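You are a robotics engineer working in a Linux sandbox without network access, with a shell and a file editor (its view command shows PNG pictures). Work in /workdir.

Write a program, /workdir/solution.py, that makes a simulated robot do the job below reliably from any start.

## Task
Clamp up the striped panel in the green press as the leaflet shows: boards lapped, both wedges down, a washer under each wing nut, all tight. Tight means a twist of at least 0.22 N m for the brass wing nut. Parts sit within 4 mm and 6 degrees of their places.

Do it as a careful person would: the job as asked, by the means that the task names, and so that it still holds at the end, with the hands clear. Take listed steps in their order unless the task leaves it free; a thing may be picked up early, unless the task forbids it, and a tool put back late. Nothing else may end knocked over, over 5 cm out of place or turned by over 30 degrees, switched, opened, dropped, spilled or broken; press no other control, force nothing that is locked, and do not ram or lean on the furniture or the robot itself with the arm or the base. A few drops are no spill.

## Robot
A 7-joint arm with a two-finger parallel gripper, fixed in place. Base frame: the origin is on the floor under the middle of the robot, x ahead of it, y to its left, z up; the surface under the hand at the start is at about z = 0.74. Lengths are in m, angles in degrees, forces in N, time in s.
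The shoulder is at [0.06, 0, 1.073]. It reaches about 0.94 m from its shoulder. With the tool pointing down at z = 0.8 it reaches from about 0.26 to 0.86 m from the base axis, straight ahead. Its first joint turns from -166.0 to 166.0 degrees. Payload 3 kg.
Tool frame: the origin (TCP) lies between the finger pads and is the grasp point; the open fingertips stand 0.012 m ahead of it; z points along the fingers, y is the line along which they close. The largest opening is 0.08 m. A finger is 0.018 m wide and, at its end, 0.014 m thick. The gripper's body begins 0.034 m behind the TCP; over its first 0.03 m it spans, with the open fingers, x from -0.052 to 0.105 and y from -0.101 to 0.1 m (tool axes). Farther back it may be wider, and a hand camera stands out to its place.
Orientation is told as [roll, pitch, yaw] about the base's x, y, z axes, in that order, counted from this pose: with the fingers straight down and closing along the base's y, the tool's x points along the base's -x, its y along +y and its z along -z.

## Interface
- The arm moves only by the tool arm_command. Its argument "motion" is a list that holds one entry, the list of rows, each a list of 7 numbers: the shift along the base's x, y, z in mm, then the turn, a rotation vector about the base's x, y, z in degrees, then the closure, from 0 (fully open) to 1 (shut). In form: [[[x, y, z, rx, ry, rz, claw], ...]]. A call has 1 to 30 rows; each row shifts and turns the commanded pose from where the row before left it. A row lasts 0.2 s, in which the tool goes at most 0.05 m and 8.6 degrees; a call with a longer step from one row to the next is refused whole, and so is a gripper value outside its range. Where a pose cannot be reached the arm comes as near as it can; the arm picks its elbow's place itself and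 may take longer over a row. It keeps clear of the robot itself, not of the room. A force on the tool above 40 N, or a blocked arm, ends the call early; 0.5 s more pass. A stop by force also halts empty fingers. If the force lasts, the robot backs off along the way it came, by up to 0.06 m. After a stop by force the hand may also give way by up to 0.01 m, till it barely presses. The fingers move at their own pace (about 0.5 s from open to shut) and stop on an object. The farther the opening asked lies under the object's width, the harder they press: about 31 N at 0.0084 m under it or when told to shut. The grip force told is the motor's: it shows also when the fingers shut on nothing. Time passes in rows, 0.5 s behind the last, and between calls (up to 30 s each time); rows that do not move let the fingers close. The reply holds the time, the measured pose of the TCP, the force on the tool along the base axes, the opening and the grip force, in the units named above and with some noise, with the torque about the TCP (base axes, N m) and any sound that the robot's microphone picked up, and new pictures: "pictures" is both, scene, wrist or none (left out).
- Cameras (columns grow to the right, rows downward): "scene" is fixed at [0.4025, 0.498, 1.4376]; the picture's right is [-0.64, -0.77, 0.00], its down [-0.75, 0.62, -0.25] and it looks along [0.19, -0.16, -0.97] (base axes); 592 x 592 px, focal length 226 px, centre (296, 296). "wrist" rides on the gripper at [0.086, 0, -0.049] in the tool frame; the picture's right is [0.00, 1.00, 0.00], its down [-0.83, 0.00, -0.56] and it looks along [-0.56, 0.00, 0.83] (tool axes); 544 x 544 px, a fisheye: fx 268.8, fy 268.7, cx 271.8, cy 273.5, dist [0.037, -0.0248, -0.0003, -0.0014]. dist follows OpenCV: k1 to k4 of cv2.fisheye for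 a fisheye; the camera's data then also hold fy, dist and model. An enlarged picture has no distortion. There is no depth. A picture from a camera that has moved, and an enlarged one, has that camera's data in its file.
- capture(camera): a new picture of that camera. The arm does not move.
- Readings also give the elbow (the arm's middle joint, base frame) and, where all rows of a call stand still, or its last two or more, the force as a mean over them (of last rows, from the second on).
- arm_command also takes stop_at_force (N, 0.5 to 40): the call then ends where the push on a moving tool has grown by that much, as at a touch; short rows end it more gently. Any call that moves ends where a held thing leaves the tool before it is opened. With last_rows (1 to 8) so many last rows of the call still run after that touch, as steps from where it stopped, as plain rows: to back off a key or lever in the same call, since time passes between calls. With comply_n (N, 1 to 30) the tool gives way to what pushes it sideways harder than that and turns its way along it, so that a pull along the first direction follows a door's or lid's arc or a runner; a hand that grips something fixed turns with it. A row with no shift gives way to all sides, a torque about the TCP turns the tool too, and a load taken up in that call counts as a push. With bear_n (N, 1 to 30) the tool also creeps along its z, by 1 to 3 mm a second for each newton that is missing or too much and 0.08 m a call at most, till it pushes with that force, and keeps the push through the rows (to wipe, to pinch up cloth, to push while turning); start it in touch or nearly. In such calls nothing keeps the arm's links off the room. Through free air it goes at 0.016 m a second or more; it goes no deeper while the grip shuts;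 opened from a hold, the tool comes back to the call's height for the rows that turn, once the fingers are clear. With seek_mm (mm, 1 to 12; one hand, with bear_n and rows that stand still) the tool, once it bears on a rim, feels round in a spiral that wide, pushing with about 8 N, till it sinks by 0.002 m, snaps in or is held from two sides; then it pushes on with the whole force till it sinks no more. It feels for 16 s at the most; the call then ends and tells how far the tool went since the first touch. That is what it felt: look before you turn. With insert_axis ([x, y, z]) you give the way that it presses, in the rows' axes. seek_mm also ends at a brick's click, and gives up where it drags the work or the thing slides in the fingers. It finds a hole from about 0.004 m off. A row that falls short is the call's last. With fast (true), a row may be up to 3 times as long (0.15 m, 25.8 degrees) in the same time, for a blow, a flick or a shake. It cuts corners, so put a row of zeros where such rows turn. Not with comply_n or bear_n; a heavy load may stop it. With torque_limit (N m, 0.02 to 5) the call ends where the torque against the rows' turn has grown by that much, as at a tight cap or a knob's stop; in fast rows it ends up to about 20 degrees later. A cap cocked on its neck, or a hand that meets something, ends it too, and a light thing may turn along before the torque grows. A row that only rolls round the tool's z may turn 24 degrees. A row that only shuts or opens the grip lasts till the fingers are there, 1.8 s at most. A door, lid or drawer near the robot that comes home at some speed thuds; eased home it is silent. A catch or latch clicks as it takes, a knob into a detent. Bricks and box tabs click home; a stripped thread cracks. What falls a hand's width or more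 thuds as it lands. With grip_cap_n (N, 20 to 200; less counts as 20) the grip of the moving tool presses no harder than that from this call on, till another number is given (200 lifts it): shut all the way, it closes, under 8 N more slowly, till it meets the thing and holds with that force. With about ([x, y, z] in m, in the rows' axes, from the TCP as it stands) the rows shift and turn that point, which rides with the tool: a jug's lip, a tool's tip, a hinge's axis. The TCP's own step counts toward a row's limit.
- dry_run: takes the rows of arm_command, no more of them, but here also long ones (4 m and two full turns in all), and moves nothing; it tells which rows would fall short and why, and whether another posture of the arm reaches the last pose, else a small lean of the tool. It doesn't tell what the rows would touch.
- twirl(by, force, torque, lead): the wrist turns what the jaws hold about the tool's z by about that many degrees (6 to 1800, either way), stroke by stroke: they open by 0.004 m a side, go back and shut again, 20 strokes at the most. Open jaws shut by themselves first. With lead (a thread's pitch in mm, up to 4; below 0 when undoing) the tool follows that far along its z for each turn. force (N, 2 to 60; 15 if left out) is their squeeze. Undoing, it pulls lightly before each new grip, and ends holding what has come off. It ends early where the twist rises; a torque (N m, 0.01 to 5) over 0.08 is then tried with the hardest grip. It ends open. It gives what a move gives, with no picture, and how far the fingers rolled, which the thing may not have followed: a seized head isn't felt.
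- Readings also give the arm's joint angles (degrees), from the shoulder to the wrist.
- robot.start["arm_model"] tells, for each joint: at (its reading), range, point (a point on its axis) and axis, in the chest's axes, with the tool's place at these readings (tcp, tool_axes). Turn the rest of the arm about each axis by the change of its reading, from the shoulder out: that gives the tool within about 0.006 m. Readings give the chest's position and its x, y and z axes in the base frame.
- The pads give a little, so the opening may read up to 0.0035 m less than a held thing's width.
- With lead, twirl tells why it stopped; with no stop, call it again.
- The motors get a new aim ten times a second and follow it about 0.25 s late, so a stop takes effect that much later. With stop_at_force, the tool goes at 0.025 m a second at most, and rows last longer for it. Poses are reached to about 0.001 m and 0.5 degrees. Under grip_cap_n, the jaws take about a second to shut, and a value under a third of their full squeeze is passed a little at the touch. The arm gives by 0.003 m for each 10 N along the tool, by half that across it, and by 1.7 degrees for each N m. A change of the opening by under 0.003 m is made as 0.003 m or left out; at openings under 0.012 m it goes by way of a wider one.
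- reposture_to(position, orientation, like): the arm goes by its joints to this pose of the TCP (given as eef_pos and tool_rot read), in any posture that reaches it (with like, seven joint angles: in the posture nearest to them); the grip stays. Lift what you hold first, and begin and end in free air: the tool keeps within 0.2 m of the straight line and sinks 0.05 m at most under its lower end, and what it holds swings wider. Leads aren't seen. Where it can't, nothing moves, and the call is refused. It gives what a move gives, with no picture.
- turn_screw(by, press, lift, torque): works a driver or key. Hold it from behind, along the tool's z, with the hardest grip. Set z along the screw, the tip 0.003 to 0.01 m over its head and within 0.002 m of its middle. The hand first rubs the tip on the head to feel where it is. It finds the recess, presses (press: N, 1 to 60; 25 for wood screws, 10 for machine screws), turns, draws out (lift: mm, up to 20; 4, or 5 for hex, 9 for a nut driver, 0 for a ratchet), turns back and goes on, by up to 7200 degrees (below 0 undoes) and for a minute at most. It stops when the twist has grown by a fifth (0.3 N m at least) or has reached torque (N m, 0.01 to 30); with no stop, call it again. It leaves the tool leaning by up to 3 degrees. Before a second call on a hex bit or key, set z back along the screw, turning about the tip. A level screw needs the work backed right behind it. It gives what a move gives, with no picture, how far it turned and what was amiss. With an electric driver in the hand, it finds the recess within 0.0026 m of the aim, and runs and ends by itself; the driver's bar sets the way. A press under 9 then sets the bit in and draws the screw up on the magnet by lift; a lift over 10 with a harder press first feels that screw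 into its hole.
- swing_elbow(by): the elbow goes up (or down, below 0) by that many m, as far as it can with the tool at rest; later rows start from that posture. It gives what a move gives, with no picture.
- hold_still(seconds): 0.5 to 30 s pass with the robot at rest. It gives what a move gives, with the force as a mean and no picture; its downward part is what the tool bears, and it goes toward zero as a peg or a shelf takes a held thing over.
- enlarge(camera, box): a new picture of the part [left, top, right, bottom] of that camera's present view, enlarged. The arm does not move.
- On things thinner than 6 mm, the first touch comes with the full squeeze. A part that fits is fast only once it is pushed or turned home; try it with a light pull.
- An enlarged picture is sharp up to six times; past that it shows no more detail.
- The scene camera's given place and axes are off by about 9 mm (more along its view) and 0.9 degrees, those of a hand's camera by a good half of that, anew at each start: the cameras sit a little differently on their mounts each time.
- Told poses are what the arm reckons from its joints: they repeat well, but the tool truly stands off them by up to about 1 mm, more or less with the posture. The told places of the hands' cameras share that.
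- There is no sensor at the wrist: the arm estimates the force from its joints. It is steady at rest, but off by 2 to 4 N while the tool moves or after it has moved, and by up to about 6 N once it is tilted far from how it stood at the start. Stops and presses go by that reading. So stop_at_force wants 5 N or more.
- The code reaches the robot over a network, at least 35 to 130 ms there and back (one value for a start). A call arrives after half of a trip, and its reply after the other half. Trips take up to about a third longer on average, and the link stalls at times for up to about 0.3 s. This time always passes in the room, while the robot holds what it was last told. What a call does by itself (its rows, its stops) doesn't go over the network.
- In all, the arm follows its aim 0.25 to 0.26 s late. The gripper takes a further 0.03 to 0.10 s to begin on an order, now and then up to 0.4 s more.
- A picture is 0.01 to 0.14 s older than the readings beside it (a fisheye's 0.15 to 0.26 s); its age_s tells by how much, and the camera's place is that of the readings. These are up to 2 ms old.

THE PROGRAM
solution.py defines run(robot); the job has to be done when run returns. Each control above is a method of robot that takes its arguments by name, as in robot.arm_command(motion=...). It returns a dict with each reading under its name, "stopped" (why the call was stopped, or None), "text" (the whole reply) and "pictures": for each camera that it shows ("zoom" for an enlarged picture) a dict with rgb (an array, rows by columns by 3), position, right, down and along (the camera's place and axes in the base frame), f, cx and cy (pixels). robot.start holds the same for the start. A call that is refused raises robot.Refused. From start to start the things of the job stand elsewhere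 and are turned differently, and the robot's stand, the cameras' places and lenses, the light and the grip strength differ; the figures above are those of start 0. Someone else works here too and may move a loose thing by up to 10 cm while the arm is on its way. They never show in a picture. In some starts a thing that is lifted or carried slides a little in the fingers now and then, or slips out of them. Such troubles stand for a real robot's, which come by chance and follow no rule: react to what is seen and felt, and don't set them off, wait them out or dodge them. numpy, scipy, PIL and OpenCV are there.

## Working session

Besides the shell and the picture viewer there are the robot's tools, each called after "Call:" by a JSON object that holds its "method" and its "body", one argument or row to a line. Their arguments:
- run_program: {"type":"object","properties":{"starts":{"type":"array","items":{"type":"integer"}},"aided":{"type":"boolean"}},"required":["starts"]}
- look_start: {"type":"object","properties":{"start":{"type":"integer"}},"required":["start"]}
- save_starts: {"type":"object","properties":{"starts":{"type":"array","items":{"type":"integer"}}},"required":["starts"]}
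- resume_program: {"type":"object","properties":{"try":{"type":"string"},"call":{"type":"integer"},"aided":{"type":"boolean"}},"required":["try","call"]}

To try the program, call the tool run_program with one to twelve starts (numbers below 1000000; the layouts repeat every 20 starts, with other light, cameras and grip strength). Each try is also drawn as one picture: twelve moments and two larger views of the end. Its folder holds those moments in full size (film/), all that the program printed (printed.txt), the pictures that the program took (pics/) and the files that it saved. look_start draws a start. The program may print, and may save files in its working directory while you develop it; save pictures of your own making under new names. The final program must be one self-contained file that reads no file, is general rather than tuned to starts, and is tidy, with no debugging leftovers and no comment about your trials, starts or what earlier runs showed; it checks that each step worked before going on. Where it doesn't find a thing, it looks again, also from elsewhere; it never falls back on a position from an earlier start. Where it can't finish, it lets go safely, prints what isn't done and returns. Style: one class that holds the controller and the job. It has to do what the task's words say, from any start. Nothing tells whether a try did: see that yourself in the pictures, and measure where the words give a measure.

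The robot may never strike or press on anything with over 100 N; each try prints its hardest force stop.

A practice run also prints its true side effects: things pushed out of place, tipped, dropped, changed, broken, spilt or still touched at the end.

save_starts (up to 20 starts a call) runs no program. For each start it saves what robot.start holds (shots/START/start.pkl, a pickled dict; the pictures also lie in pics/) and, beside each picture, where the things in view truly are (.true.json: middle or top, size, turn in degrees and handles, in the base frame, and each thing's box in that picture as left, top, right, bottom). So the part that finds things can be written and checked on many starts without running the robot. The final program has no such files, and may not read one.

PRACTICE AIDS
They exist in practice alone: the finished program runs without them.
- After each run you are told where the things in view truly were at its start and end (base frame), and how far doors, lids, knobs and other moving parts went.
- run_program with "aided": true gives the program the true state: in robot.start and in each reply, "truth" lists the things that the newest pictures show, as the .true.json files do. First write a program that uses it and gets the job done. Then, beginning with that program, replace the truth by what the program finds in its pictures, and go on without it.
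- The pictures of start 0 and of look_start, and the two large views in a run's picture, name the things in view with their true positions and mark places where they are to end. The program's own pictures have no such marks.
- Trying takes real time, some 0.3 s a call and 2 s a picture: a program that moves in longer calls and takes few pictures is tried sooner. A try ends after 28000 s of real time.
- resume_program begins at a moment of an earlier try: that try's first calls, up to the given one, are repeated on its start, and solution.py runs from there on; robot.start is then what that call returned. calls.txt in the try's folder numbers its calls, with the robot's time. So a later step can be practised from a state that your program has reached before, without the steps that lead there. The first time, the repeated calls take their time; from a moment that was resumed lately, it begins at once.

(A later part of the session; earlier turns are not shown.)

```bash
cd /workdir && cat src/a_geometry.py src/b_vision.py
```

```text
"""Clamps up the striped panel in the green press, in the order of the leaflet.

Every part is found by fitting its shape to pictures of the wrist camera, is looked at again in
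the fingers, and is checked in its place before the next one is fetched. Lengths are in m unless
they are multiplied by MM; poses are 4 x 4 matrices in the base frame.
"""
from copy import copy
from itertools import count, product
from types import SimpleNamespace

import cv2
import numpy as np
from scipy.optimize import least_squares
from scipy.spatial import ConvexHull, cKDTree
from scipy.spatial.transform import Rotation

MM = 1e-3
UP = np.array([0.0, 0.0, 1.0])
FINGERS_DOWN = np.diag([-1.0, 1.0, -1.0])
BENCH_Z = 0.74
MAT_Z = BENCH_Z + 0.008
WASHER_BAR_Z = MAT_Z + 0.008
FULL_OPENING = 0.08
FINGERTIP = 0.012


# ---------------------------------------------------------------- poses

def pose(position=(0, 0, 0), rotation=np.eye(3)):
    result = np.eye(4)
    result[:3, :3], result[:3, 3] = rotation, position
    return result


def turn(axis, degrees):
    return Rotation.from_rotvec(np.asarray(axis, float) * degrees, degrees=True).as_matrix()


def unit(vector):
    return vector / np.maximum(np.linalg.norm(vector, axis=-1, keepdims=True), 1e-12)


def apply(frame, points):
    return np.asarray(points) @ frame[:3, :3].T + frame[:3, 3]


def inverse(frame):
    return pose(-frame[:3, :3].T @ frame[:3, 3], frame[:3, :3].T)


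def shifted(frame, shift):
    return pose(frame[:3, 3] + shift, frame[:3, :3])


def nudged(frame, step):
    """The frame moved by a shift and a rotation vector, both in its own axes."""
    return frame @ pose(step[:3], Rotation.from_rotvec(step[3:]).as_matrix())


def heading(vector):
    return np.degrees(np.arctan2(vector[1], vector[0]))


def wrapped(degrees, period=360):
    return (degrees + period / 2) % period - period / 2


def angle_between(first, second):
    return np.degrees(np.arccos(np.clip(unit(first) @ unit(second), -1, 1)))


def rotation_between(first, second):
    return turn(unit(np.cross(first, second)), angle_between(first, second))


def tool_axes(yaw, pitch=0.0):
    """Fingers down and the camera looking along yaw; pitch above 0 lifts the camera's side."""
    return turn(UP, yaw) @ turn((0, 1, 0), pitch) @ FINGERS_DOWN


# ---------------------------------------------------------------- shapes (corners in mm)

def block(xs, ys, zs, bevel=0.0, along=2):
    """A box; the bevel runs round its section as seen along the given axis."""
    corners = []
    for signs in np.ndindex(2, 2, 2):
        corner = np.array([span[side] for span, side in zip((xs, ys, zs), signs)], float)
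        for axis in {0, 1, 2} - {along}:
            corners.append(corner + np.eye(3)[axis] * bevel * (1 - 2 * signs[axis]))
    return np.unique(corners, axis=0)


def capped_block(xs, ys, height, bevel=0.8):
    """A box that stands on z = 0, with a bevel round its top."""
    inner = [(low + bevel, high - bevel) for low, high in (xs, ys)]
    return np.vstack([block(xs, ys, (0, height - bevel)), block(*inner, (height, height))])


def lathe(profile, x=0.0, y=0.0, sides=32):
    angles = np.linspace(0, 2 * np.pi, sides, endpoint=False)
    return np.vstack([np.c_[x + r * np.cos(angles), y + r * np.sin(angles), np.full(sides, z)]
                      for r, z in profile])


def prism(profile, half_width):
    return np.array([(x, y, z) for x, z in profile for y in (-half_width, half_width)], float)


def make_shape(pieces, spacing, creased=(), holes=(), most_per_edge=200):
    """A union of convex pieces, with the edge points that a camera may see of it.

    An edge point is a row: place, direction, the normals of its two faces, and whether it
    also shows as a crease. Holes are (x, y, z, radius, side) circles on faces across z.
    """
    corners = [np.asarray(piece) * MM for piece in pieces]
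    hulls = [ConvexHull(piece) for piece in corners]
    planes = [np.unique(hull.equations.round(7), axis=0) for hull in hulls]
    rows = []
    for index, (points, hull) in enumerate(zip(corners, hulls)):
        own = []
        normals = hull.equations[:, :3]
        for face, neighbours in enumerate(hull.neighbors):
            for apex, other in enumerate(neighbours):
                flatness = normals[face] @ normals[other]
                if other < face or flatness > 0.99999:
                    continue
                start, end = points[np.delete(hull.simplices[face], apex)]
                number = min(int(np.linalg.norm(end - start) / (spacing * MM) + 0.7), most_per_edge)
                crease = index in creased and flatness < 0.6
                own += [[*(start + (end - start) * (k + 0.5) / number), *unit(end - start),
                         *normals[face], *normals[other], crease] for k in range(number)]
        own = np.array(own)
        for other, faces in enumerate(planes):
            if other != index:
                gap = (own[:, :3] @ faces[:, :3].T + faces[:, 3]).max(1)
                on_floor = (own[:, 2] < 0.1 * MM) & (corners[other][:, 2].max() < 0.1 * MM)
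                own = own[(gap > 0.3 * MM) | (on_floor & (own[:, 2] > -0.1 * MM) & (index > other))]
        rows.append(own)
    for x, y, z, radius, side in holes:
        for angle in np.linspace(0, 2 * np.pi, 24, endpoint=False):
            out = np.array([np.cos(angle), np.sin(angle), 0])
            place = (np.array([x, y, z]) + radius * out) * MM
            rows.append([[*place, *np.cross(UP, out), 0, 0, side, 0, 0, side, True]])
    every = np.vstack(corners)
    edges = np.vstack(rows)
    return SimpleNamespace(corners=corners, planes=planes, edges=edges, points=every,
                           skin=np.vstack([every, edges[:, :3]]),
                           boxes=[(piece.min(0), piece.max(0)) for piece in corners],
                           radius=np.linalg.norm(every, axis=1).max())


STUDS = np.array([(x, y, 62) for x in (132, -132) for y in (56, -56)]) * MM


def press_shape():
    """Origin in the middle of the base's top, x from the fence to the wedge block."""
    pieces = [block((-155, 155), (-95, 95), (-20, 0)),
              capped_block((-100.2, 100.2), (81, 93.2), 21.5),
              capped_block((-100.2, 100.2), (-93.2, -81), 21.5),
              capped_block((-115.4, -101.2), (-40.2, 40.2), 25.8),
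              capped_block((109.5, 120.2), (-42.2, 42.2), 25.8)]
    pieces += [capped_block((102, 113), ys, 25.8)
               for ys in ((-42.2, -33.5), (-10.5, 10.5), (33.5, 42.2))]
    pieces += [lathe([(4, 0), (4, 60), (3.2, 61.8)], x, y, 24) for x, y, _ in STUDS / MM]
    return make_shape(pieces, 2.5)


def board_shape(overhang, tongue):
    """The overhang is on top toward -x, the tongue below toward +x."""
    def slab(stands_out, cut_back):
        end = 11.8 if cut_back else 18
        profile = [(-18, stands_out), (-18 + stands_out, 0), (-18, 5.8), (-16.9, 6.85),
                   (end - 1.1, 6.85), (end, 5.8), (end, 0)]
        return prism(profile, 79.5)
    return make_shape([slab(overhang, tongue), -slab(tongue, overhang)], 0.6, creased=(0, 1),
                      most_per_edge=24)


def wedge_shape():
    """Stands along z, the narrow end down, and tapers across x."""
    def section(inset):
        half = [(10.15 - inset, -26 + inset), (12.45 - inset, 12), (12.65 - inset, 26 - inset)]
        return half + [(-x, z) for x, z in half]
    return make_shape([np.vstack([prism(section(0), 9.9), prism(section(1.1), 11)])], 1.5)


def nut_shape():
    """Origin in the middle of the hub, the wings up and along x."""
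    wing = np.array([(7, -4.2), (13.6, -2.2), (19.5, 6.5), (20.1, 12.8), (17.5, 16.1), (12, 16.1),
                     (6.9, 5.5)])
    pieces = [lathe([(9.55, -5.5), (9.55, 5.5)]), prism(wing, 2.37), prism(wing * (-1, 1), 2.37)]
    return make_shape(pieces, 1.2, creased=(0,),
                      holes=[(0, 0, 5.5 * side, 4.15, side) for side in (1, -1)])


def finger_shape():
    """The finger on the +y side, its pad's face on y = 0. Its edges are those of its front."""
    shape = make_shape([block((-9, 9), (0, 14.4), (-7.5, 12)),
                        [(x, y, z) for x in (-10, 10) for y, z in ((7, -6), (15, -6), (14, -26), (27, -26))],
                        block((-11, 11), (14, 28), (-36, -24))], 2.0)
    tip = [(8.8, y, 10.05, 0, 1, 0) for y in np.arange(1.5, 13, 0.25)]
    sides = [(8.8, y, z, 0, 0, 1) for y in (9.36, 14.35) for z in np.arange(-3, 7, 0.25)]
    shape.marks = np.array(tip + sides) * (MM, MM, MM, 1, 1, 1)
    return shape


SHAPES = {
    "finger": finger_shape(),
    "palm": make_shape([block((-30, 20), (-101, 101), (-70, -34))], 50),
    "body": make_shape([block((-32, 32), (-101, 101), (-130, -34)),
                        block((-54, -20), (-50, 50), (-130, -45)),
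                        block((30, 103), (-50, 50), (-130, -52))], 6),
    "leaflet": make_shape([prism([(0, 7), (3, 5), (153, 263), (150, 265)], 210)], 6),
    "mat": make_shape([block((-125, 125), (-165, 165), (-8, 0))], 6),
    "press": press_shape(),
    "caul": make_shape([block((-144.7, 144.7), (-11, 11), (-8, 8), 0.5, along=0)], 1.0, creased=(0,),
                       holes=[(x, 0, 7.6 * side, 4.7, side) for x in (-132, 132) for side in (1, -1)],
                       most_per_edge=50),
    "first board": board_shape(overhang=False, tongue=True),
    "lapped board": board_shape(overhang=True, tongue=True),
    "last board": board_shape(overhang=True, tongue=False),
    "wedge": wedge_shape(),
    "washer": make_shape([lathe([(12, -2), (12, 2)], sides=48)], 1.2, creased=(0,),
                         holes=[(0, 0, 2 * side, 4.35, side) for side in (1, -1)]),
    "nut": nut_shape(),
}

NUMBERS = count()


def thing(kind, frame, **more):
    return SimpleNamespace(number=next(NUMBERS), kind=kind, shape=SHAPES[kind], pose=frame, **more)


def gap_between(first, second, most=0.02):
    """About how far two parts are apart, up to a most; below 0 where they overlap."""
    if np.linalg.norm(first.pose[:3, 3] - second.pose[:3, 3]) > first.shape.radius + second.shape.radius + most:
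        return most
    for one, other in ((first, second), (second, first)):
        points = apply(inverse(other.pose) @ one.pose, one.shape.skin)
        least, greatest = points.min(0), points.max(0)
        for faces, (low, high) in zip(other.shape.planes, other.shape.boxes):
            if (least < high + most).all() and (greatest > low - most).all():
                beyond = np.maximum(low - points, points - high)
                near = beyond.max(1) < most
                if near.any():
                    outside = np.linalg.norm(np.maximum(beyond[near], 0), axis=1)
                    inside = (points[near] @ faces[:, :3].T + faces[:, 3]).max(1)
                    most = min(most, np.where(outside > 0, np.maximum(inside, outside), inside).min())
                    if most <= 0:
                        return most
    return most


def lowest(part):
    return apply(part.pose, part.shape.points)[:, 2].min()


def height_under(position, parts):
    """The height of the highest surface of the bench or of these parts at a position."""
    height = BENCH_Z
    for part in parts:
        start = apply(inverse(part.pose), (*position[:2], 0))
        for faces in part.shape.planes:
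            rise, room = faces[:, :3] @ part.pose[2, :3], -faces[:, 3] - faces[:, :3] @ start
            top = (room[rise > 0.01] / rise[rise > 0.01]).min()
            if (rise * top < room + 0.1 * MM).all():
                height = max(height, top)
    return height


# ---------------------------------------------------------------- the arm

def arm_frames(model, joints):
    """The joints' points and axes, and the tool's pose, in the chest's axes."""
    frame, points, axes = np.eye(4), [], []
    for point, axis, change in zip(model["point"], model["axis"], joints - model["at"]):
        points.append(apply(frame, point))
        axes.append(frame[:3, :3] @ axis)
        rotation = cv2.Rodrigues(axis * np.radians(change))[0]
        frame = frame @ pose(point - rotation @ point, rotation)
    return np.array(points), np.array(axes), frame @ model["tool"]


def solve_joints(model, target):
    """The elbow-up joint angles that give a tool pose in the chest's axes, or None."""
    low, high = model["range"].T
    azimuth = heading(target[:3, 3] - model["point"][0])
    upright = rotation_between(target[:3, 2], -UP) @ target[:3, :3]
    roll = wrapped(azimuth - heading(-upright[:, 0]) - (low[6] + high[6]) / 2) + (low[6] + high[6]) / 2
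    joints = np.array([azimuth, 15, 0, 115, 0, 50, roll], float)
    ease = np.array([1, 1, 0.15, 1, 1, 1, 1])
    for _ in range(40):
        points, axes, tool = arm_frames(model, joints)
        spin = cv2.Rodrigues(target[:3, :3] @ tool[:3, :3].T)[0].ravel()
        error = np.r_[target[:3, 3] - tool[:3, 3], 0.3 * spin]
        if np.linalg.norm(error) < 0.3 * MM:
            return joints
        jacobian = np.c_[np.cross(axes, tool[:3, 3] - points), 0.3 * axes].T * ease
        step = np.degrees(ease * (jacobian.T @ np.linalg.solve(
            jacobian @ jacobian.T + 1e-4 * np.eye(6), error)))
        joints = np.clip(joints + step * min(1, 25 / np.abs(step).max()), low + 3, high - 3)
    return None


# ---------------------------------------------------------------- pictures

COLOUR_AXES = np.array([[0.233, 1.5, -1.25], [0.233, 0, 2.5], [0.233, -1.5, -1.25]], np.float32)


def camera_pose(picture):
    axes = np.array([picture["right"], picture["down"], picture["along"]]).T
    return pose(picture["position"], Rotation.from_matrix(axes).as_matrix())


def picture_pixels(picture, local):
    """Where points given in a camera's own axes show in its picture, fisheye or not."""
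    off_axis = np.maximum(np.linalg.norm(local[..., :2], axis=-1, keepdims=True), 1e-9)
    angle = np.arctan2(off_axis, local[..., 2:])
    if "dist" in picture:
        radius = angle * np.polyval([*picture["dist"][::-1], 1], angle ** 2)
    else:
        radius = np.tan(np.minimum(angle, 1.5))
    return local[..., :2] / off_axis * radius * picture["f"] + (picture["cx"], picture["cy"])


def make_view(picture, tool, mount, opening):
    """An enlarged picture of the wrist camera, with the hand's state when it was taken."""
    soft = np.sqrt(cv2.GaussianBlur(picture["rgb"].astype(np.float32), (0, 0), 0.7) + 4)
    return SimpleNamespace(rgb=picture["rgb"], colours=soft @ COLOUR_AXES, f=picture["f"],
                           centre=np.array([picture["cx"], picture["cy"]]) - 0.5,
                           foreground=np.zeros(soft.shape[:2], np.float32),
                           tool=tool, camera=tool @ mount, opening=opening)


def pixels(view, local):
    return local[..., :2] / np.maximum(local[..., 2:], MM) * view.f + view.centre


def project(view, points):
    return pixels(view, apply(inverse(view.camera), points))


def sample(image, where, outside=None):
    where = where.astype(np.float32)
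    border = cv2.BORDER_REPLICATE if outside is None else cv2.BORDER_CONSTANT
    return cv2.remap(image, where[..., 0], where[..., 1], cv2.INTER_LINEAR, borderMode=border,
                     borderValue=(outside or 0,) * 4)


def hand_parts(tool, opening, behind="palm"):
    """The fingers, and behind them the palm as the camera sees it or the hand's whole body."""
    fingers = [thing("finger", tool @ pose((0, side * opening / 2, 0), np.diag([1, side, 1])))
               for side in (1, -1)]
    return fingers + [thing(behind, tool)]


def hidden(points, eye, part, margin):
    """Which points lie behind a part, grown by the margin, as seen from the eye."""
    back = inverse(part.pose)
    points, eye = apply(back, points), apply(back, eye)
    result = np.zeros(len(points), bool)
    for faces in part.shape.planes:
        start = points @ faces[:, :3].T + faces[:, 3] - margin
        end = faces[:, :3] @ eye + faces[:, 3] - margin
        crossing = start / np.where(start == end, 1e-12, start - end)
        enters = np.where(end < start, crossing, 0).max(1)
        leaves = np.where(end >= start, crossing, 1).min(1)
        result |= np.maximum(enters, 0) < np.minimum(leaves, 1)
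    return result


def in_picture(part, edges, view):
    where = project(view, apply(part.pose, edges[:, :3]))
    return edges[((where > 6) & (where < len(view.rgb) - 7)).all(1)]


def outline_edges(part, view):
    """The rows of a part's edges that are outlines or creases from where the camera is."""
    edges = part.shape.edges
    to_eye = apply(inverse(part.pose), view.camera[:3, 3]) - edges[:, :3]
    first, second = ((edges[:, k:k + 3] * to_eye).sum(1) > 0 for k in (6, 9))
    return edges[(first != second) | (first & (edges[:, 12] > 0))]


def visible_edges(part, view, others=()):
    """The outlines and creases that neither the part itself, the hand nor the others hide."""
    edges = in_picture(part, outline_edges(part, view), view)
    for other in [part, *hand_parts(view.tool, view.opening), *others]:
        margin = -0.5 * MM if other is part else 0.3 * MM
        edges = edges[~hidden(apply(part.pose, edges[:, :3]), view.camera[:3, 3], other, margin)]
    return edges


def silhouette(view, parts):
    mask = np.zeros(view.rgb.shape[:2], np.uint8)
    for part in parts:
        for corners in part.shape.corners:
            where = np.clip(project(view, apply(part.pose, corners)), -9000, 9000)
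            cv2.fillConvexPoly(mask, cv2.convexHull(where.round().astype(np.int32)), 1)
    return mask


def find_edges(view, where, normals, reach):
    """For each pixel, the offset along its normal to the likeliest edge, and that edge's strength."""
    offsets = np.linspace(-reach - 1, reach + 1, int(4 * min(reach, 8)) + 5)
    lines = where[:, None] + normals[:, None] * offsets[:, None]
    across = normals[:, None, ::-1] * (1.5, -1.5)
    profile = sum(sample(view.colours, lines + k * across) for k in (-1, 0, 1)) / 3
    slope = np.linalg.norm(profile[:, 2:] - profile[:, :-2], axis=2)
    left, middle, right, offsets = slope[:, :-2], slope[:, 1:-1], slope[:, 2:], offsets[2:-2]
    merit = np.where((middle >= left) & (middle >= right), middle, 0)
    merit = np.sqrt(merit) * np.exp(-0.6 * (offsets / reach) ** 2)
    best = np.arange(len(where)), merit.argmax(1)
    bend = np.minimum(left[best] - 2 * middle[best] + right[best], -1e-6)
    fine = np.clip((left[best] - right[best]) / bend / 2, -1, 1) * (offsets[1] - offsets[0])
    return offsets[best[1]] + fine, np.where(merit[best] > 0, middle[best], 0)


def edge_equations(part, view, edges, reach):
    """Pixel offsets of a part's edges, their weights, and their slopes by part and camera pose."""
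    relative = inverse(view.camera) @ part.pose
    local = apply(relative, edges[:, :3])
    where = pixels(view, local)
    along = unit(pixels(view, apply(relative, edges[:, :3] + edges[:, 3:6] * MM)) - where)
    normals = along[:, ::-1] * (-1, 1)
    offsets, strength = find_edges(view, where, normals, reach)
    slope = np.c_[normals, -(normals * local[:, :2]).sum(1) / local[:, 2]] * view.f / local[:, 2:]
    own = slope @ relative[:3, :3]
    return (offsets, np.clip(strength / 0.6 - 0.3, 0, 1), np.c_[own, np.cross(edges[:, :3], own)],
            -np.c_[slope, np.cross(local, slope)])


def spread(millimetres, degrees):
    return np.r_[np.broadcast_to(millimetres, 3) * MM, np.radians(np.broadcast_to(degrees, 3))]


ARM_PLAY = spread(0.35, 0.1)
EXACT = np.full(6, 1e-7)


def fit(part, views, others=(), reach=6, doubt=spread(10, 20), play=ARM_PLAY, mount_doubt=EXACT,
        with_fingers=False, axes=np.eye(3)):
    """Moves a part's pose till its edges lie on those of the views.

    The edges are sought within reach (mm) at first. Doubt is how far the pose may be off in the
    given axes, play how far each view's pose and mount_doubt how far the camera's mount. Sets
    part.support, the share of its edges that were found, and returns the mount's correction.
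    """
    limits = np.r_[doubt, mount_doubt, np.tile(play, len(views))]
    state, part.support = np.zeros(len(limits)), 0.0
    for share in (1, 0.7, 0.45, 0.25, 0.12, 0, 0):
        equations, found = [], []
        to_own = np.kron(np.eye(2), part.pose[:3, :3].T @ axes)
        for index, told in enumerate(views):
            own = slice(12 + 6 * index, 18 + 6 * index)
            for target in [part, *hand_parts(told.tool, told.opening)[:2 * with_fingers]]:
                distance = max(np.linalg.norm(told.camera[:3, 3] - target.pose[:3, 3]), 0.08)
                width = np.clip(share * reach * MM * told.f / distance, 2, 40)
                view = copy(told)
                view.camera = nudged(told.camera, state[6:12] + state[own] * (target is part))
                edges = (visible_edges(part, view, others) if target is part
                         else in_picture(target, target.shape.marks, view))
                if len(edges) == 0:
                    continue
                offsets, weights, by_part, by_camera = edge_equations(target, view, edges, width)
                rows = np.zeros((len(edges), len(state)))
                rows[:, 6:12] = by_camera
                if target is part:
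                    rows[:, :6], rows[:, own] = by_part @ to_own, by_camera
                    found.append(weights * np.exp(-(offsets / max(1, 0.3 * MM * view.f / distance)) ** 2))
                equations.append((rows, offsets, weights, np.full(len(edges), max(0.5, width / 4))))
        if not found:
            return np.zeros(6)
        rows, offsets, weights, widths = map(np.concatenate, zip(*equations))
        step = np.zeros(len(state))
        for _ in range(4):
            weighted = rows.T * weights / (widths ** 2 + (offsets - rows @ step) ** 2) / 10
            step = np.linalg.solve(weighted @ rows + np.diag(limits ** -2.0),
                                   weighted @ offsets - state / limits ** 2)
        state += step
        part.pose = nudged(part.pose, to_own @ step[:6])
    part.support = np.concatenate(found).mean()
    return state[6:12]


def edge_field(view, blur):
    """Per pixel, the doubled direction of its edge, and the outward slope of the foreground."""
    across, down = (cv2.Sobel(view.colours, -1, *order) / 8 for order in ((1, 0), (0, 1)))
    power = (across ** 2 + down ** 2).sum(2)
    channels = [(across ** 2 - down ** 2).sum(2) / (power + 0.1) / 3,
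                2 * (across * down).sum(2) / (power + 0.1) / 3]
    channels += [-cv2.Sobel(view.foreground, -1, *order) / 8 for order in ((1, 0), (0, 1))]
    return cv2.GaussianBlur(np.dstack(channels), (0, 0), blur)


def search(guesses, views, shifts, step, others=None):
    """Shifts each guess to where its outline best meets the views' edges; best guesses first.

    The shifts lie about step (mm) apart. What hides the edges is only heeded if others is given.
    """
    scales = [view.f / np.linalg.norm(view.camera[:3, 3] - guesses[0].pose[:3, 3]) for view in views]
    fields = [edge_field(view, max(1.0, 0.6 * step * MM * scale)) for view, scale in zip(views, scales)]
    for guess in guesses:
        scores = np.zeros(len(shifts))
        for view, field in zip(views, fields):
            edges = outline_edges(guess, view) if others is None else visible_edges(guess, view, others)
            thinning = 1 + len(edges) // 120
            edges = edges[::thinning]
            if len(edges) == 0:
                continue
            relative = inverse(view.camera) @ guess.pose
            local = apply(relative, edges[:, :3])
            along, outward = (pixels(view, apply(relative, edges[:, :3] + way * MM)) - pixels(view, local)
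                              for way in (edges[:, 3:6], edges[:, 6:9] + edges[:, 9:12]))
            nx, ny = (unit(along)[:, ::-1] * (-1, 1)).T
            side = np.sign(nx * outward[:, 0] + ny * outward[:, 1]) * (edges[:, 12] == 0)
            wanted = np.c_[nx * nx - ny * ny, 2 * nx * ny, nx * side, ny * side]
            wanted *= np.linalg.norm(along, axis=1, keepdims=True) * thinning
            where = pixels(view, (shifts @ view.camera[:3, :3])[:, None].astype(np.float32)
                           + local.astype(np.float32))
            scores += sample(field, where, 0).reshape(len(shifts), -1) @ wanted.ravel()
        guess.pose, guess.score = shifted(guess.pose, shifts[scores.argmax()]), scores.max()
    return sorted(guesses, key=lambda guess: -guess.score)


def lattice(reaches, step):
    """Shifts on a grid of step mm, out to the reaches (mm) along x, y and z."""
    ticks = [np.arange(-(reach // step), reach // step + 1) * step for reach in reaches]
    return np.stack(np.meshgrid(*ticks), -1).reshape(-1, 3) * MM
```

```bash
cd /workdir && cat src/c_motion.py src/d_find.py
```

```text
# ---------------------------------------------------------------- paths

CRUISE_Z = BENCH_Z + 0.105
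APPROACH = 0.045
RELEASE_SLACK = 0.003


class Mishap(Exception):
    """A step did not go as planned."""


def lean_and_yaw(frame):
    """A tool pose as a lean from the vertical and a yaw that the wrist reaches without wrapping."""
    lean = rotation_between(-UP, frame[:3, 2])
    middle = heading(frame[:3, 3]) + 45
    yaw = middle + wrapped(heading(-lean.T @ frame[:3, 0]) - middle)
    return Rotation.from_matrix(lean).as_rotvec(degrees=True), yaw


def rows_between(start, end, stride):
    """Rows of a straight move. A last row of 3 mm makes the arm land within about 0.2 mm."""
    (lean, yaw), (end_lean, end_yaw) = lean_and_yaw(start), lean_and_yaw(end)
    shift = (end[:3, 3] - start[:3, 3]) / MM
    length = np.linalg.norm(shift)
    angle = abs(end_yaw - yaw) + np.linalg.norm(end_lean - lean)
    if length < 0.05 and angle < 0.05:
        return []
    tail = 3 / length if length > 6 and stride > 3 else 0
    count = int(np.ceil(max(length * (1 - tail) / stride, angle / 8)))
    shares = np.unique([*np.linspace(0, 1 - tail, count + 1), 1])
    angle_shares = np.minimum(shares / (1 - tail), 1)
    axes = [turn(lean + (end_lean - lean) * share, 1) @ tool_axes(yaw + (end_yaw - yaw) * share)
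            for share in angle_shares]
    return [np.r_[shift * share, Rotation.from_matrix(after @ before.T).as_rotvec(degrees=True)]
            for share, before, after in zip(np.diff(shares), axes, axes[1:])]


def along_tool(tool, distance):
    return shifted(tool, tool[:3, 2] * distance)


def hand_gap(tool, opening, obstacles, most=6 * MM):
    """How far the hand is from the bench and the obstacles, up to a most."""
    hand = hand_parts(tool, opening, "body")
    most = min(most, *(lowest(part) - BENCH_Z for part in hand))
    for part, obstacle in product(hand, obstacles):
        if most > 0:
            most = gap_between(part, obstacle, most)
    return most


# ---------------------------------------------------------------- grips

def grips(centre, width, yaws, pitches=(0,), shifts=(0,), backs=(0,), cost=0.0, exact=True):
    """Tool poses in a part's axes (mm), shifted toward the camera's side and drawn back.

    The first shift is the best. Only an exact grip will do to put the part into the press.
    """
    return [SimpleNamespace(
        pose=along_tool(pose((centre + shift * tool_axes(yaw)[:, 0]) * MM, tool_axes(yaw, pitch)), -back * MM),
        width=width * MM, exact=exact, cost=cost + abs(pitch) / 30 + abs(shift - shifts[0]) / 25 + back / 3)
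        for yaw, pitch, shift, back in product(yaws, pitches, shifts, backs)]


def board_grips(middle, width):
    centre, yaws = (middle, 0, 14.2), (90, -90)
    return (grips(centre, width, yaws, shifts=(8, -6, 25, 40))
            + grips(centre, width, yaws, (0, -15), (0, -25, 25, -45, 45, -65, 65), exact=False))


GRIPS = {
    "caul": grips((0, 0, 12), 22, (0, 180), shifts=(42, 30, 55, 70), backs=(0, 2))
    + grips((0, 0, 12), 22, (0, 180), [20], shifts=(30, 25, 20, 15, 10), backs=(0, 2), cost=0.5)
    + grips((0, 0, 10), 22, (0, 180), shifts=(0, *range(-130, 131, 20)), backs=(0, 3), exact=False),
    "first board": board_grips(-3.1, 29.8),
    "lapped board": board_grips(-3.1, 29.8),
    "last board": board_grips(0, 36),
    "wedge": [grip for width, yaws in ((25.2, (90, -90)), (22, (0, 180))) for grip in
              grips((0, 0, 19), width, yaws, range(-70, 71, 10), backs=(0, 4, 8))
              + grips((0, 0, 0), width - 1, yaws, range(-135, 136, 15), backs=(0, 4, 8), exact=False)],
    "washer": grips((0, 0, 10.8), 24, range(0, 360, 15)),
    "nut": grips((0, 0, 8.5), 19.1, (0, 180), backs=(0, 2.5))
    + grips((0, 0, 4), 19.1, (0, 180), range(-45, 46, 15), backs=(3, 6), cost=1, exact=False)
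    + grips((0, 0, 10), 40.2, (90, -90), range(-110, 111, 5), backs=(0, 3, 6, 9), exact=False),
}


# ---------------------------------------------------------------- finding things

def ground_grid(centre, half, step, height):
    ticks = np.arange(-half, half, step)
    xs, ys = np.meshgrid(ticks + centre[0], ticks + centre[1])
    return np.dstack([xs, ys, np.full_like(xs, height)])


def log_colours(rgb):
    return np.log(cv2.GaussianBlur(rgb.astype(np.float32), (0, 0), 1) + 6)


def is_green(colours):
    red, green, blue = np.moveaxis(colours, -1, 0)
    return (green - 0.7 * red - 0.3 * blue > 0.075) & (green > blue + 0.1) & (green > red - 0.05)


def green_base(pictures, centre, half):
    """The rough pose of the press's green base, its y pointing away from the robot, or None."""
    step, best, least = 4 * MM, None, 0.08
    grid = ground_grid(centre, half, step, BENCH_Z + 20 * MM)
    for picture in pictures:
        where = picture_pixels(picture, apply(inverse(camera_pose(picture)), grid))
        mask = is_green(log_colours(sample(picture["rgb"], where, 0))).astype(np.uint8)
        mask = cv2.morphologyEx(mask, cv2.MORPH_CLOSE, np.ones((7, 7), np.uint8))
        for outline in cv2.findContours(mask, cv2.RETR_EXTERNAL, cv2.CHAIN_APPROX_NONE)[0]:
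            middle, sides, angle = cv2.minAreaRect(outline)
            misfit = np.abs(np.sort(sides) * step - (0.19, 0.31)).sum()
            if misfit < least:
                place = grid[0, 0] + np.r_[middle, 0] * step
                across = heading(place) + wrapped(angle + 90 * (sides[0] > sides[1]) - heading(place), 180)
                best, least = pose(place, turn(UP, across - 90)), misfit
    return best


def press_in(view, rough):
    guesses = [thing("press", rough @ pose(rotation=turn(UP, angle))) for angle in (-2, 0, 2)]
    press = search(guesses, [view], lattice((24, 24, 0), 3), 3, others=())[0]
    fit(press, [view], reach=6, doubt=spread(8, (1, 1, 2)))
    return press


def best_supported(parts):
    return max(parts, key=lambda part: part.support)


def calibrate(rough, views, mount):
    """The press and the camera's mount that fit views of the press and the fingers."""
    press = best_supported(press_in(views[0], rough @ pose(rotation=turn(UP, angle)))
                           for angle in (0, 180))
    seen = [press_in(view, press.pose) for view in views]
    pairs = [(view.tool, inverse(view.camera) @ one.pose) for view, one in zip(views, seen)
             if one.support > 0.8 * press.support]

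    def misfit(steps):
        corners = press.shape.corners[0]
        target = apply(nudged(press.pose, steps[:6]), corners)
        gaps = [apply(tool @ nudged(mount, steps[6:]) @ relative, corners) - target
                for tool, relative in pairs]
        return np.r_[np.ravel(gaps), 0.2 * steps[6:9]] / MM

    steps = least_squares(misfit, np.zeros(12), x_scale=MM, loss="soft_l1").x
    press.pose, mount = nudged(press.pose, steps[:6]), nudged(mount, steps[6:])
    for reach, with_fingers in ((3, False), (3.5, True)):
        for view in views:
            view.camera = view.tool @ mount
        mount = nudged(mount, fit(press, views, reach=reach, doubt=spread(5, 1),
                                  mount_doubt=spread(5, 0.7), with_fingers=with_fingers))
    return press, mount


def mark_foreground(view, material, centre, known):
    """Marks what stands out from the grey bench as this material, save the hand and known parts."""
    colours = log_colours(view.rgb)
    covered = silhouette(view, hand_parts(view.tool, view.opening) + known)
    view.clear = 1 - cv2.dilate(covered, np.ones((5, 5), np.uint8)).astype(np.float32)
    span = min(0.17, np.linalg.norm(view.camera[:3, 3] - centre) * len(covered) / view.f / 2)
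    where = project(view, ground_grid(centre, span, span / 40, BENCH_Z))
    bench = np.exp(sample(colours, where)[sample(view.clear * ~is_green(colours), where, 0) > 0.99])
    if len(bench) < 100:
        bench = np.full((1, 3), 130.0)
    tint = bench[:, 0] - bench[:, 2]
    bench = bench[tint <= np.percentile(tint, 45)]
    view.light = colours.mean(2)
    view.tint = colours - np.median(np.log(bench), axis=0).astype(np.float32)
    red, green, blue = np.moveaxis(view.tint, -1, 0)
    bright = np.clip((np.exp(view.light) - np.percentile(bench.mean(1), 85) - 15) / 35, 0, 1)
    warm = np.clip((red - blue - 0.1) / 0.2, 0, 1)
    yellow = np.clip((green - blue - 1.2 * np.abs(red - green) - 0.04) / 0.2, 0, 1)
    glare = np.clip((np.exp(view.light) - 205) / 25, 0, 1)
    strength = {"wood": warm + bright, "steel": bright - warm - yellow,
                "brass": yellow + (bright + glare) / 2}
    view.foreground = (np.clip(strength[material], 0, 1) * view.clear).astype(np.float32)
    view.foreground[is_green(colours) & (red < green - 0.08)] = 0


def foreground_map(views, grid):
    """The foreground that the views agree on, at the height of a grid."""
    layers = []
    for view in views:
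        where = project(view, grid)
        layers.append(np.where(sample(view.clear, where, 0) > 0.99, sample(view.foreground, where), 2))
    least = np.min(layers, axis=0)
    return np.where(least < 2, least, 0).astype(np.float32)


def patches(views, centre, half, height, sizes):
    """Places and headings of foreground patches of about these sizes (mm), the clearest first."""
    step = 2.0
    grid = ground_grid(centre, half, step * MM, height)
    image = foreground_map(views, grid)
    pivot = ((len(image) - 1) / 2,) * 2
    best, headings = np.zeros_like(image), np.zeros_like(image)
    for length, width in sizes:
        cells = int(length / step), int(width / step)
        for angle in np.arange(0, 180, min(30, 450 / length)):
            matrix = cv2.getRotationMatrix2D(pivot, angle, 1)
            level = cv2.warpAffine(image, matrix, image.shape)
            inside = cv2.blur(level, (cells[0] - 1 | 1, cells[1] - 1 | 1))
            strips = cv2.blur(level, (3, cells[1] | 1)), cv2.blur(level, (cells[0] | 1, 3))
            round_about = [np.roll(strip, side * (count // 2 + 3), axis)
                           for strip, count, axis in zip(strips, cells, (1, 0)) for side in (1, -1)]
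            contrast = inside - 0.5 * np.mean(round_about, axis=0) - 0.3 * np.max(round_about, axis=0)
            contrast = cv2.warpAffine(contrast, matrix, image.shape, flags=cv2.WARP_INVERSE_MAP | 1)
            headings[contrast > best] = angle
            best = np.maximum(best, contrast)
    found = []
    while best.max() > 0.25 and len(found) < 12:
        row, column = np.unravel_index(best.argmax(), best.shape)
        frame = pose(grid[row, column], turn(UP, headings[row, column]))
        found.append(SimpleNamespace(pose=frame, score=best[row, column]))
        local = np.abs(apply(inverse(frame), grid)) / MM
        best[(local[..., 0] < 0.6 * length + 8) & (local[..., 1] < 0.6 * width + 8)] = 0
    return found


def find_mat(views, near):
    """The mat near a pose: it is a little lighter than the bench. Wood must be marked in the views."""
    step, best, mat = 2 * MM, 0.0, None
    flat = ground_grid((0, 0), 0.26, step, 0)
    size = np.ptp(SHAPES["mat"].points, axis=0)
    bare = [np.where(cv2.erode(view.clear * (view.foreground < 0.2), np.ones((5, 5))), view.light, np.nan)
            for view in views]
    for angle in np.arange(-10, 10.1, 0.5):
        frame = near @ pose(rotation=turn(UP, angle))
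        lights = np.array([sample(light, project(view, apply(frame, flat)), np.nan)
                           for view, light in zip(views, bare)])
        score, shift = 0.0, np.zeros(3)
        for axis, rows in enumerate((lights, lights.transpose(0, 2, 1))):
            slopes = np.ma.masked_invalid(rows[:, 70:-70:2, 2:] - rows[:, 70:-70:2, :-2])
            rises = np.ma.median(slopes, axis=(0, 1)).filled(0) * np.minimum(slopes.count((0, 1)) / 40, 1)
            rises += 5 * np.clip(slopes.filled(0), -0.15, 0.15).mean((0, 1))
            span = round(size[axis] / step)
            pairs = rises[:-span] - rises[span:]
            score, shift[axis] = score + pairs.max(), flat[0, pairs.argmax() + 1, 0] + size[axis] / 2
        if score > best:
            best, mat = score, thing("mat", frame @ pose(shift), support=score)
    return mat


def find_leaflet(view, near):
    """The leaflet that stands about at a pose, leaning toward its x, or None."""
    mark_foreground(view, "wood", near[:3, 3], [])
    guesses = [thing("leaflet", near @ pose(rotation=turn(UP, angle))) for angle in range(-21, 22, 3)]
    leaflet = search(guesses, [view], lattice((150, 150, 0), 7.5), 7.5)[0]
    fit(leaflet, [view], reach=12, doubt=spread((10, 10, 2), (1, 1, 3)))
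    return leaflet if leaflet.support > 0.3 else None


def spins(axis, angles):
    return [turn(axis, angle) for angle in angles]


def all_attitudes(step, period):
    """Rotations about step degrees apart, for a shape that repeats after period degrees round its z."""
    attitudes = []
    for tilt in np.arange(0, 181, step):
        count = max(1, round(360 * np.sin(np.radians(tilt)) / step))
        attitudes += [turn(UP, way) @ turn((1, 0, 0), tilt) @ turn(UP, roll)
                      for way in np.arange(count) * 360 / count for roll in np.arange(0, period, step)]
    return attitudes


def bar_attitudes(rolls, pitches):
    """Attitudes of a bar that lies about along x."""
    return [turn((0, 1, 0), pitch) @ turn((1, 0, 0), roll) for pitch in pitches for roll in rolls]


def family(kinds, count, material, sizes, height, attitudes, look_alikes=(np.eye(3),)):
    return SimpleNamespace(**locals())


# Sizes are those of a part's patch from above, at its height over the bench (mm). Attitudes are
# tried in sets, the likeliest first. Look-alikes are turns after which a part looks much the same.
FAMILIES = {
    "caul": family(["caul"], 4, "wood", [(290, 22)], 18,
                   [[np.eye(3)], bar_attitudes(range(-75, 91, 15), range(-6, 7, 2))]),
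    "board": family(["lapped board", "first board", "last board"], 6, "wood", [(160, 34)], 18,
                    [[attitude @ spin for attitude in bar_attitudes(*ranges) for spin in spins(UP, (90, -90))]
                     for ranges in (([0], [0]), (range(-40, 41, 10), range(-8, 9, 4)))],
                    spins(UP, (0, 180))),
    "wedge": family(["wedge"], 2, "wood", [(48, 22), (22, 22)], 23,
                    [spins(UP, range(0, 90, 10))
                     + [spin @ turn((0, 1, 0), 90) for spin in spins(UP, range(0, 180, 10))],
                     [attitude for attitude in all_attitudes(15, 90) if attitude[2, 2] > -0.1]],
                    [spin @ end for spin in spins(UP, (0, 90)) for end in spins((1, 0, 0), (0, 180))]),
    "washer": family(["washer"], 4, "steel", [(22, 22)], 19,
                     [[np.eye(3)], [attitude for attitude in all_attitudes(15, 1) if attitude[2, 2] > 0.4]]),
    "nut": family(["nut"], 4, "brass", [(34, 14), (20, 20)], 15,
                  [spins(UP, range(0, 180, 10))
                   + [spin @ turn((1, 0, 0), 120) for spin in spins(UP, range(0, 360, 10))],
                   all_attitudes(20, 180)]),
}


def resting(kind, position, attitude, level):
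    """A part over a position, its lowest point on a level."""
    depth = (SHAPES[kind].points @ attitude[2]).min()
    return thing(kind, pose((*position[:2], level - depth), attitude))


def identify(group, rough, levels, views, others):
    """The part of a family that close views show near a rough pose, resting on one of the levels."""
    step, fitted = 3, []
    shifts = np.vstack([lattice((12, 12, 0), step) + UP * (level - levels[0]) for level in levels])
    for attitudes in group.attitudes:
        guesses = [resting(kind, rough[:3, 3], rough[:3, :3] @ attitude, levels[0])
                   for kind in group.kinds for attitude in attitudes]
        leaders = []
        for guess in search(guesses, views, shifts, step):
            if len(leaders) < 3 and all(np.trace(guess.pose[:3, :3].T @ other.pose[:3, :3]) < 2.98
                                        for other in leaders):
                leaders.append(guess)
        for guess in leaders:
            fit(guess, views, others, reach=4)
        lead = best_supported(leaders)
        variants = [thing(kind, lead.pose @ pose(rotation=twist))
                    for kind in group.kinds for twist in group.look_alikes]
        for variant in variants:
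            fit(variant, views, others, reach=3)
        fitted += variants
        if best_supported(fitted).support > 0.7:
            break
    part = best_supported(fitted)
    part.rivals = fitted
    if part.kind in ("caul", "washer") and part.pose[2, 2] < 0:
        part.pose = part.pose @ pose(rotation=turn((1, 0, 0), 180))
    return part


def is_walnut(board, views):
    """Walnut is redder for its brightness than pale wood."""
    face = apply(board.pose, lattice((8, 60, 0), 4) + (-3 * MM, 0, 7 * MM))
    tints = np.vstack([sample(view.tint, project(view, face)[None])[0] for view in views])
    board.tint = np.median(tints, axis=0)
    red, green, _ = board.tint
    return red - green > 0.06 + 0.2 * max(green, 0)
```

```bash
cd /workdir && cat src/e_arm.py src/f_stock.py
```

```text
# ---------------------------------------------------------------- the controller and the job

class PanelClamper:
    def __init__(self, robot):
        self.robot = robot
        self.reading = robot.start
        self.claw = 0.0
        self.arm = {key: np.array(value, float) for key, value in robot.start["arm_model"].items()}
        self.arm["axis"] = unit(self.arm["axis"])
        self.arm["tool"] = pose(self.arm["tcp"],
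                                Rotation.from_matrix(self.arm["tool_axes"].T).as_matrix())
        self.chest = pose(robot.start["chest position"], np.array(robot.start["chest axes"]).T)
        self.lens = robot.start["pictures"]["wrist"]
        self.told_mount = inverse(self.tool) @ camera_pose(self.lens)
        self.mount = self.told_mount
        self.press = None
        self.furniture = []
        self.placed = []
        self.loose = []
        self.held = None
        self.failed_picks = []

    # ------------------------------------------------------------ moving

    @property
    def tool(self):
        tilt = Rotation.from_euler("xyz", self.reading["tool_rot"], degrees=True).as_matrix()
        return pose(self.reading["eef_pos"], tilt @ FINGERS_DOWN)

    @property
    def opening(self):
        return self.reading["gripper_width"]

    def joints_for(self, target):
        return solve_joints(self.arm, inverse(self.chest) @ target)

    def command(self, rows, **options):
        """Runs rows of shifts (mm) and turns (degrees); tells whether all of them ran."""
        rows = [[*map(float, row), self.claw] for row in rows]
        for first in range(0, len(rows), 30):
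            self.reading = self.robot.arm_command(motion=[rows[first:first + 30]], **options)
            if self.reading["stopped"]:
                return False
        return True

    def move(self, *targets, stride=40, rest=0, **options):
        """Goes straight from pose to pose, by stride mm a row, and rests for some rows."""
        rows, start = [], self.tool
        for target in targets:
            rows += rows_between(start, target, stride)
            start = target
        return self.command(rows + [np.zeros(6)] * rest, **options)

    def settle(self, target):
        """Comes to a pose finely. The arm ignores steps under 1 mm, so it goes by way of a lift."""
        for _ in range(3):
            if np.linalg.norm(self.tool[:3, 3] - target[:3, 3]) < 0.25 * MM:
                return
            self.move(shifted(target, 3 * MM * UP))
            self.move(target, rest=1)

    def set_opening(self, opening):
        self.claw = float(np.clip(1 - opening / FULL_OPENING, 0, 1))
        self.command([np.zeros(6)] * 2)

    def travel(self, target, rest=0):
        """Goes up, over everything on the bench, and down to a pose.

        A long way leads along the middle of the bench, clear of the leaflet, and the hand turns there.
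        """
        stops = [shifted(end, UP * max(0.0, CRUISE_Z - self.lowest_point(end))) for end in (self.tool, target)]
        if self.press and np.linalg.norm(stops[1][:3, 3] - stops[0][:3, 3]) > 0.1:
            away = self.press.pose[:3, 1] * np.sign(self.press.pose[:3, 1] @ self.press.pose[:3, 3])
            beyond = [max(0.0, away @ (stop[:3, 3] - self.press.pose[:3, 3])) for stop in stops]
            stops[1:1] = [shifted(stop, -away * distance) for stop, distance in zip(stops, beyond)]
        if not self.move(*stops, target, rest=rest):
            raise Mishap(f"the arm was stopped on its way: {self.reading['stopped']}")

    def lowest_point(self, tool):
        parts = hand_parts(tool, self.opening, "body")
        points = [apply(part.pose, part.shape.points) for part in parts]
        if self.held:
            points.append(apply(tool @ self.held.in_hand, self.held.shape.points))
        return np.vstack(points)[:, 2].min()

    def lift_elbow(self):
        """The elbow wanders sideways over long moves; this brings it back over the arm."""
        joints = self.joints_for(self.tool)
        if joints is None or abs(joints[4] - self.reading["joint angles"][4]) < 12:
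            return
        try:
            self.reading = self.robot.reposture_to(
                position=list(self.reading["eef_pos"]), orientation=list(self.reading["tool_rot"]),
                like=joints.tolist())
        except self.robot.Refused as refusal:
            print(f"The elbow stays where it is: {refusal}")

    # ------------------------------------------------------------ looking

    def look(self, points):
        """An enlarged picture of the wrist camera that spans these points."""
        where = picture_pixels(self.lens, apply(inverse(self.tool @ self.mount), points))
        middle = np.clip((where.min(0) + where.max(0)) / 2, 90, 454)
        half = np.clip((where.max(0) - where.min(0)) / 2, 45, None)
        box = np.clip([*(middle - half), *(middle + half)], 40, 504).astype(int).tolist()
        picture = self.robot.enlarge(camera="wrist", box=box)["pictures"]["zoom"]
        tool = camera_pose(picture) @ inverse(self.told_mount)
        return make_view(picture, tool, self.mount, self.opening)

    def bring_camera(self, eye, yaw, pitches=(0, -10, -20)):
        """Brings the camera to a place, or as near to it as the arm reaches."""
        inward = np.r_[self.chest[:2, 3] - eye[:2], 0]
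        inward = unit(inward) * np.sign(np.linalg.norm(inward) - 0.4)
        for shortfall in np.arange(0, 0.2, 0.02):
            for pitch in pitches:
                axes = tool_axes(yaw, pitch)
                target = pose(eye + shortfall * inward - axes @ self.mount[:3, 3], axes)
                if (self.joints_for(target) is not None
                        and hand_gap(target, FULL_OPENING, self.furniture, 0.03) > 0.025):
                    self.travel(target, rest=2)
                    return
        raise Mishap("a viewpoint is out of reach")

    def look_round(self, centre, points, yaw, offsets, pitches=(0, -10, -20)):
        """Pictures of points from several places, given as offsets (ahead, left, up) from a centre."""
        views = []
        for offset in offsets:
            self.bring_camera(centre + turn(UP, yaw) @ offset, yaw, pitches)
            views.append(self.look(points))
        return views

    def find_press(self):
        """Finds the press, and from it and the fingers how the camera truly sits on the hand."""
        rough = green_base(self.robot.start["pictures"].values(), (0, 0), 0.9)
        for azimuth in (0, 45, -45, 90, -90):
            if rough is not None:
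                break
            self.bring_camera(turn(UP, azimuth) @ (0.35, 0, 0) + (BENCH_Z + 0.38) * UP, azimuth, (20, 0))
            rough = green_base(self.robot.capture(camera="wrist")["pictures"].values(), (0, 0), 0.9)
        if rough is None:
            raise Mishap("the green press was not found")
        centre, yaw = rough[:3, 3], heading(rough[:3, 1])
        frame = apply(rough, block((-185, 185), (-125, 125), (0, 60)) * MM)
        views = self.look_round(centre, frame, yaw, [(-0.06, 0, 0.34)], (20, 10, 0))
        self.lift_elbow()
        closer = green_base(self.robot.capture(camera="wrist")["pictures"].values(), centre[:2], 0.3)
        rough = rough if closer is None else closer
        views += self.look_round(centre, frame, yaw, [(-0.15, 0.12, 0.28), (-0.15, -0.12, 0.28)])
        views += self.look_round(centre, frame, yaw + 90, [(-0.19, 0, 0.26)])
        self.travel(pose(apply(rough, (0, -0.04, 0.055)), tool_axes(yaw)), rest=2)
        views.append(self.look(apply(self.tool, block((0, 9), (-65, 65), (0, 60)) * MM)))
        self.press, self.mount = calibrate(rough, views, self.mount)
        if self.press.support < 0.6:
            raise Mishap("the press does not look as it should")

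    # ------------------------------------------------------------ taking stock

    @property
    def fixed(self):
        return [self.press, *self.placed]

    @property
    def mats(self):
        return [part for part in self.furniture if part.kind == "mat"]

    def bench_frame(self, right, away, height):
        """A pose beside the press, its y pointing away from the robot."""
        centre, across = self.press.pose[:3, 3], heading(self.press.pose[:3, 1])
        axes = turn(UP, heading(centre) + wrapped(across - heading(centre), 180) - 90)
        return pose((*(centre + axes @ (right, away, 0))[:2], height), axes)

    def locate_leaflet(self):
        near = self.bench_frame(0, 0.2, BENCH_Z) @ pose(rotation=turn(UP, 90))
        span = apply(near, block((-70, 150), (-330, 330), (0, 260)) * MM)
        view, = self.look_round(near[:3, 3], span, heading(near[:3, 0]), [(-0.3, 0, 0.44)], (-10, -20))
        self.furniture += filter(None, [find_leaflet(view, near)])

    def survey(self, frame, height):
        """Three pictures from high above a stretch of the bench."""
        centre = frame[:3, 3]
        offsets = [(-0.08, 0, height + 0.03), (-0.11, 0.15, height), (-0.11, -0.15, height)]
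        rim = centre + lathe([(280, 0)]) * MM
        views = self.look_round(centre, rim, heading(centre), offsets, (10, 0, -10, -20))
        self.lift_elbow()
        return views

    def examine(self, name, rough):
        """Looks closely at a patch; the part of that family which lies there, or None."""
        group, centre = FAMILIES[name], rough[:3, 3]
        half, yaw = max(length for length, _ in group.sizes) / 2, heading(centre)
        if half > 50:
            yaw += wrapped(heading(rough[:3, 0]) - yaw, 180)
        back = 0.09 + 1.3 * half * MM
        offsets = [(-back, 0.085, 0.165), (-0.7 * half * MM, 0, 0.19 + 0.3 * half * MM), (-back, -0.085, 0.165)]
        span = apply(rough, block((-half - 20, half + 20), (-35, 35), (-15, 25)) * MM)
        views = self.look_round(centre, span, yaw, offsets)
        others = self.fixed + self.loose
        for view in views:
            mark_foreground(view, group.material, centre, others)
        levels = {round(height_under(centre + offset, self.mats + self.fixed), 3)
                  for offset in lattice((20, 20, 0), 20)}
        if name == "washer":
            levels.add(WASHER_BAR_Z)
        part = identify(group, rough, sorted(levels), views, others)
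        part.walnut = name == "board" and is_walnut(part, views)
        self.note = dict(name=name, rough=rough, levels=sorted(levels), others=[(o.kind, o.pose) for o in others], part=part)
        return part if part.support > 0.45 else None

    def missing(self, name):
        group = FAMILIES[name]
        return group.count - sum(part.kind in group.kinds for part in self.loose + self.placed)

    def take_stock(self, places=(0.33, -0.33), height=0.34, tries=3):
        """Finds the loose parts that are not yet known, from above these places beside the press."""
        frames = [self.bench_frame(right, -0.03, MAT_Z) for right in places]
        surveys = [(frame, self.survey(frame, height)) for frame in frames]
        leaflets = [part for part in self.furniture if part.kind == "leaflet"]
        for frame, views in surveys * (not self.mats):
            for view in views:
                mark_foreground(view, "wood", frame[:3, 3], self.fixed)
            self.furniture.append(find_mat(views, frame))
        for name, group in FAMILIES.items():
            found = []
            for frame, views in surveys * (self.missing(name) > 0):
                for view in views:
                    mark_foreground(view, group.material, frame[:3, 3], self.fixed + self.loose + leaflets)
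                found += patches(views, frame[:3, 3], 0.3, BENCH_Z + group.height * MM, group.sizes)
            misses = 0
            for patch in sorted(found, key=lambda patch: -patch.score):
                taken = any(np.linalg.norm((part.pose - patch.pose)[:2, 3]) < 0.02 for part in self.loose)
                if self.missing(name) > 0 and misses < tries and not taken:
                    part = self.examine(name, patch.pose)
                    self.loose += filter(None, [part])
                    misses += part is None
```

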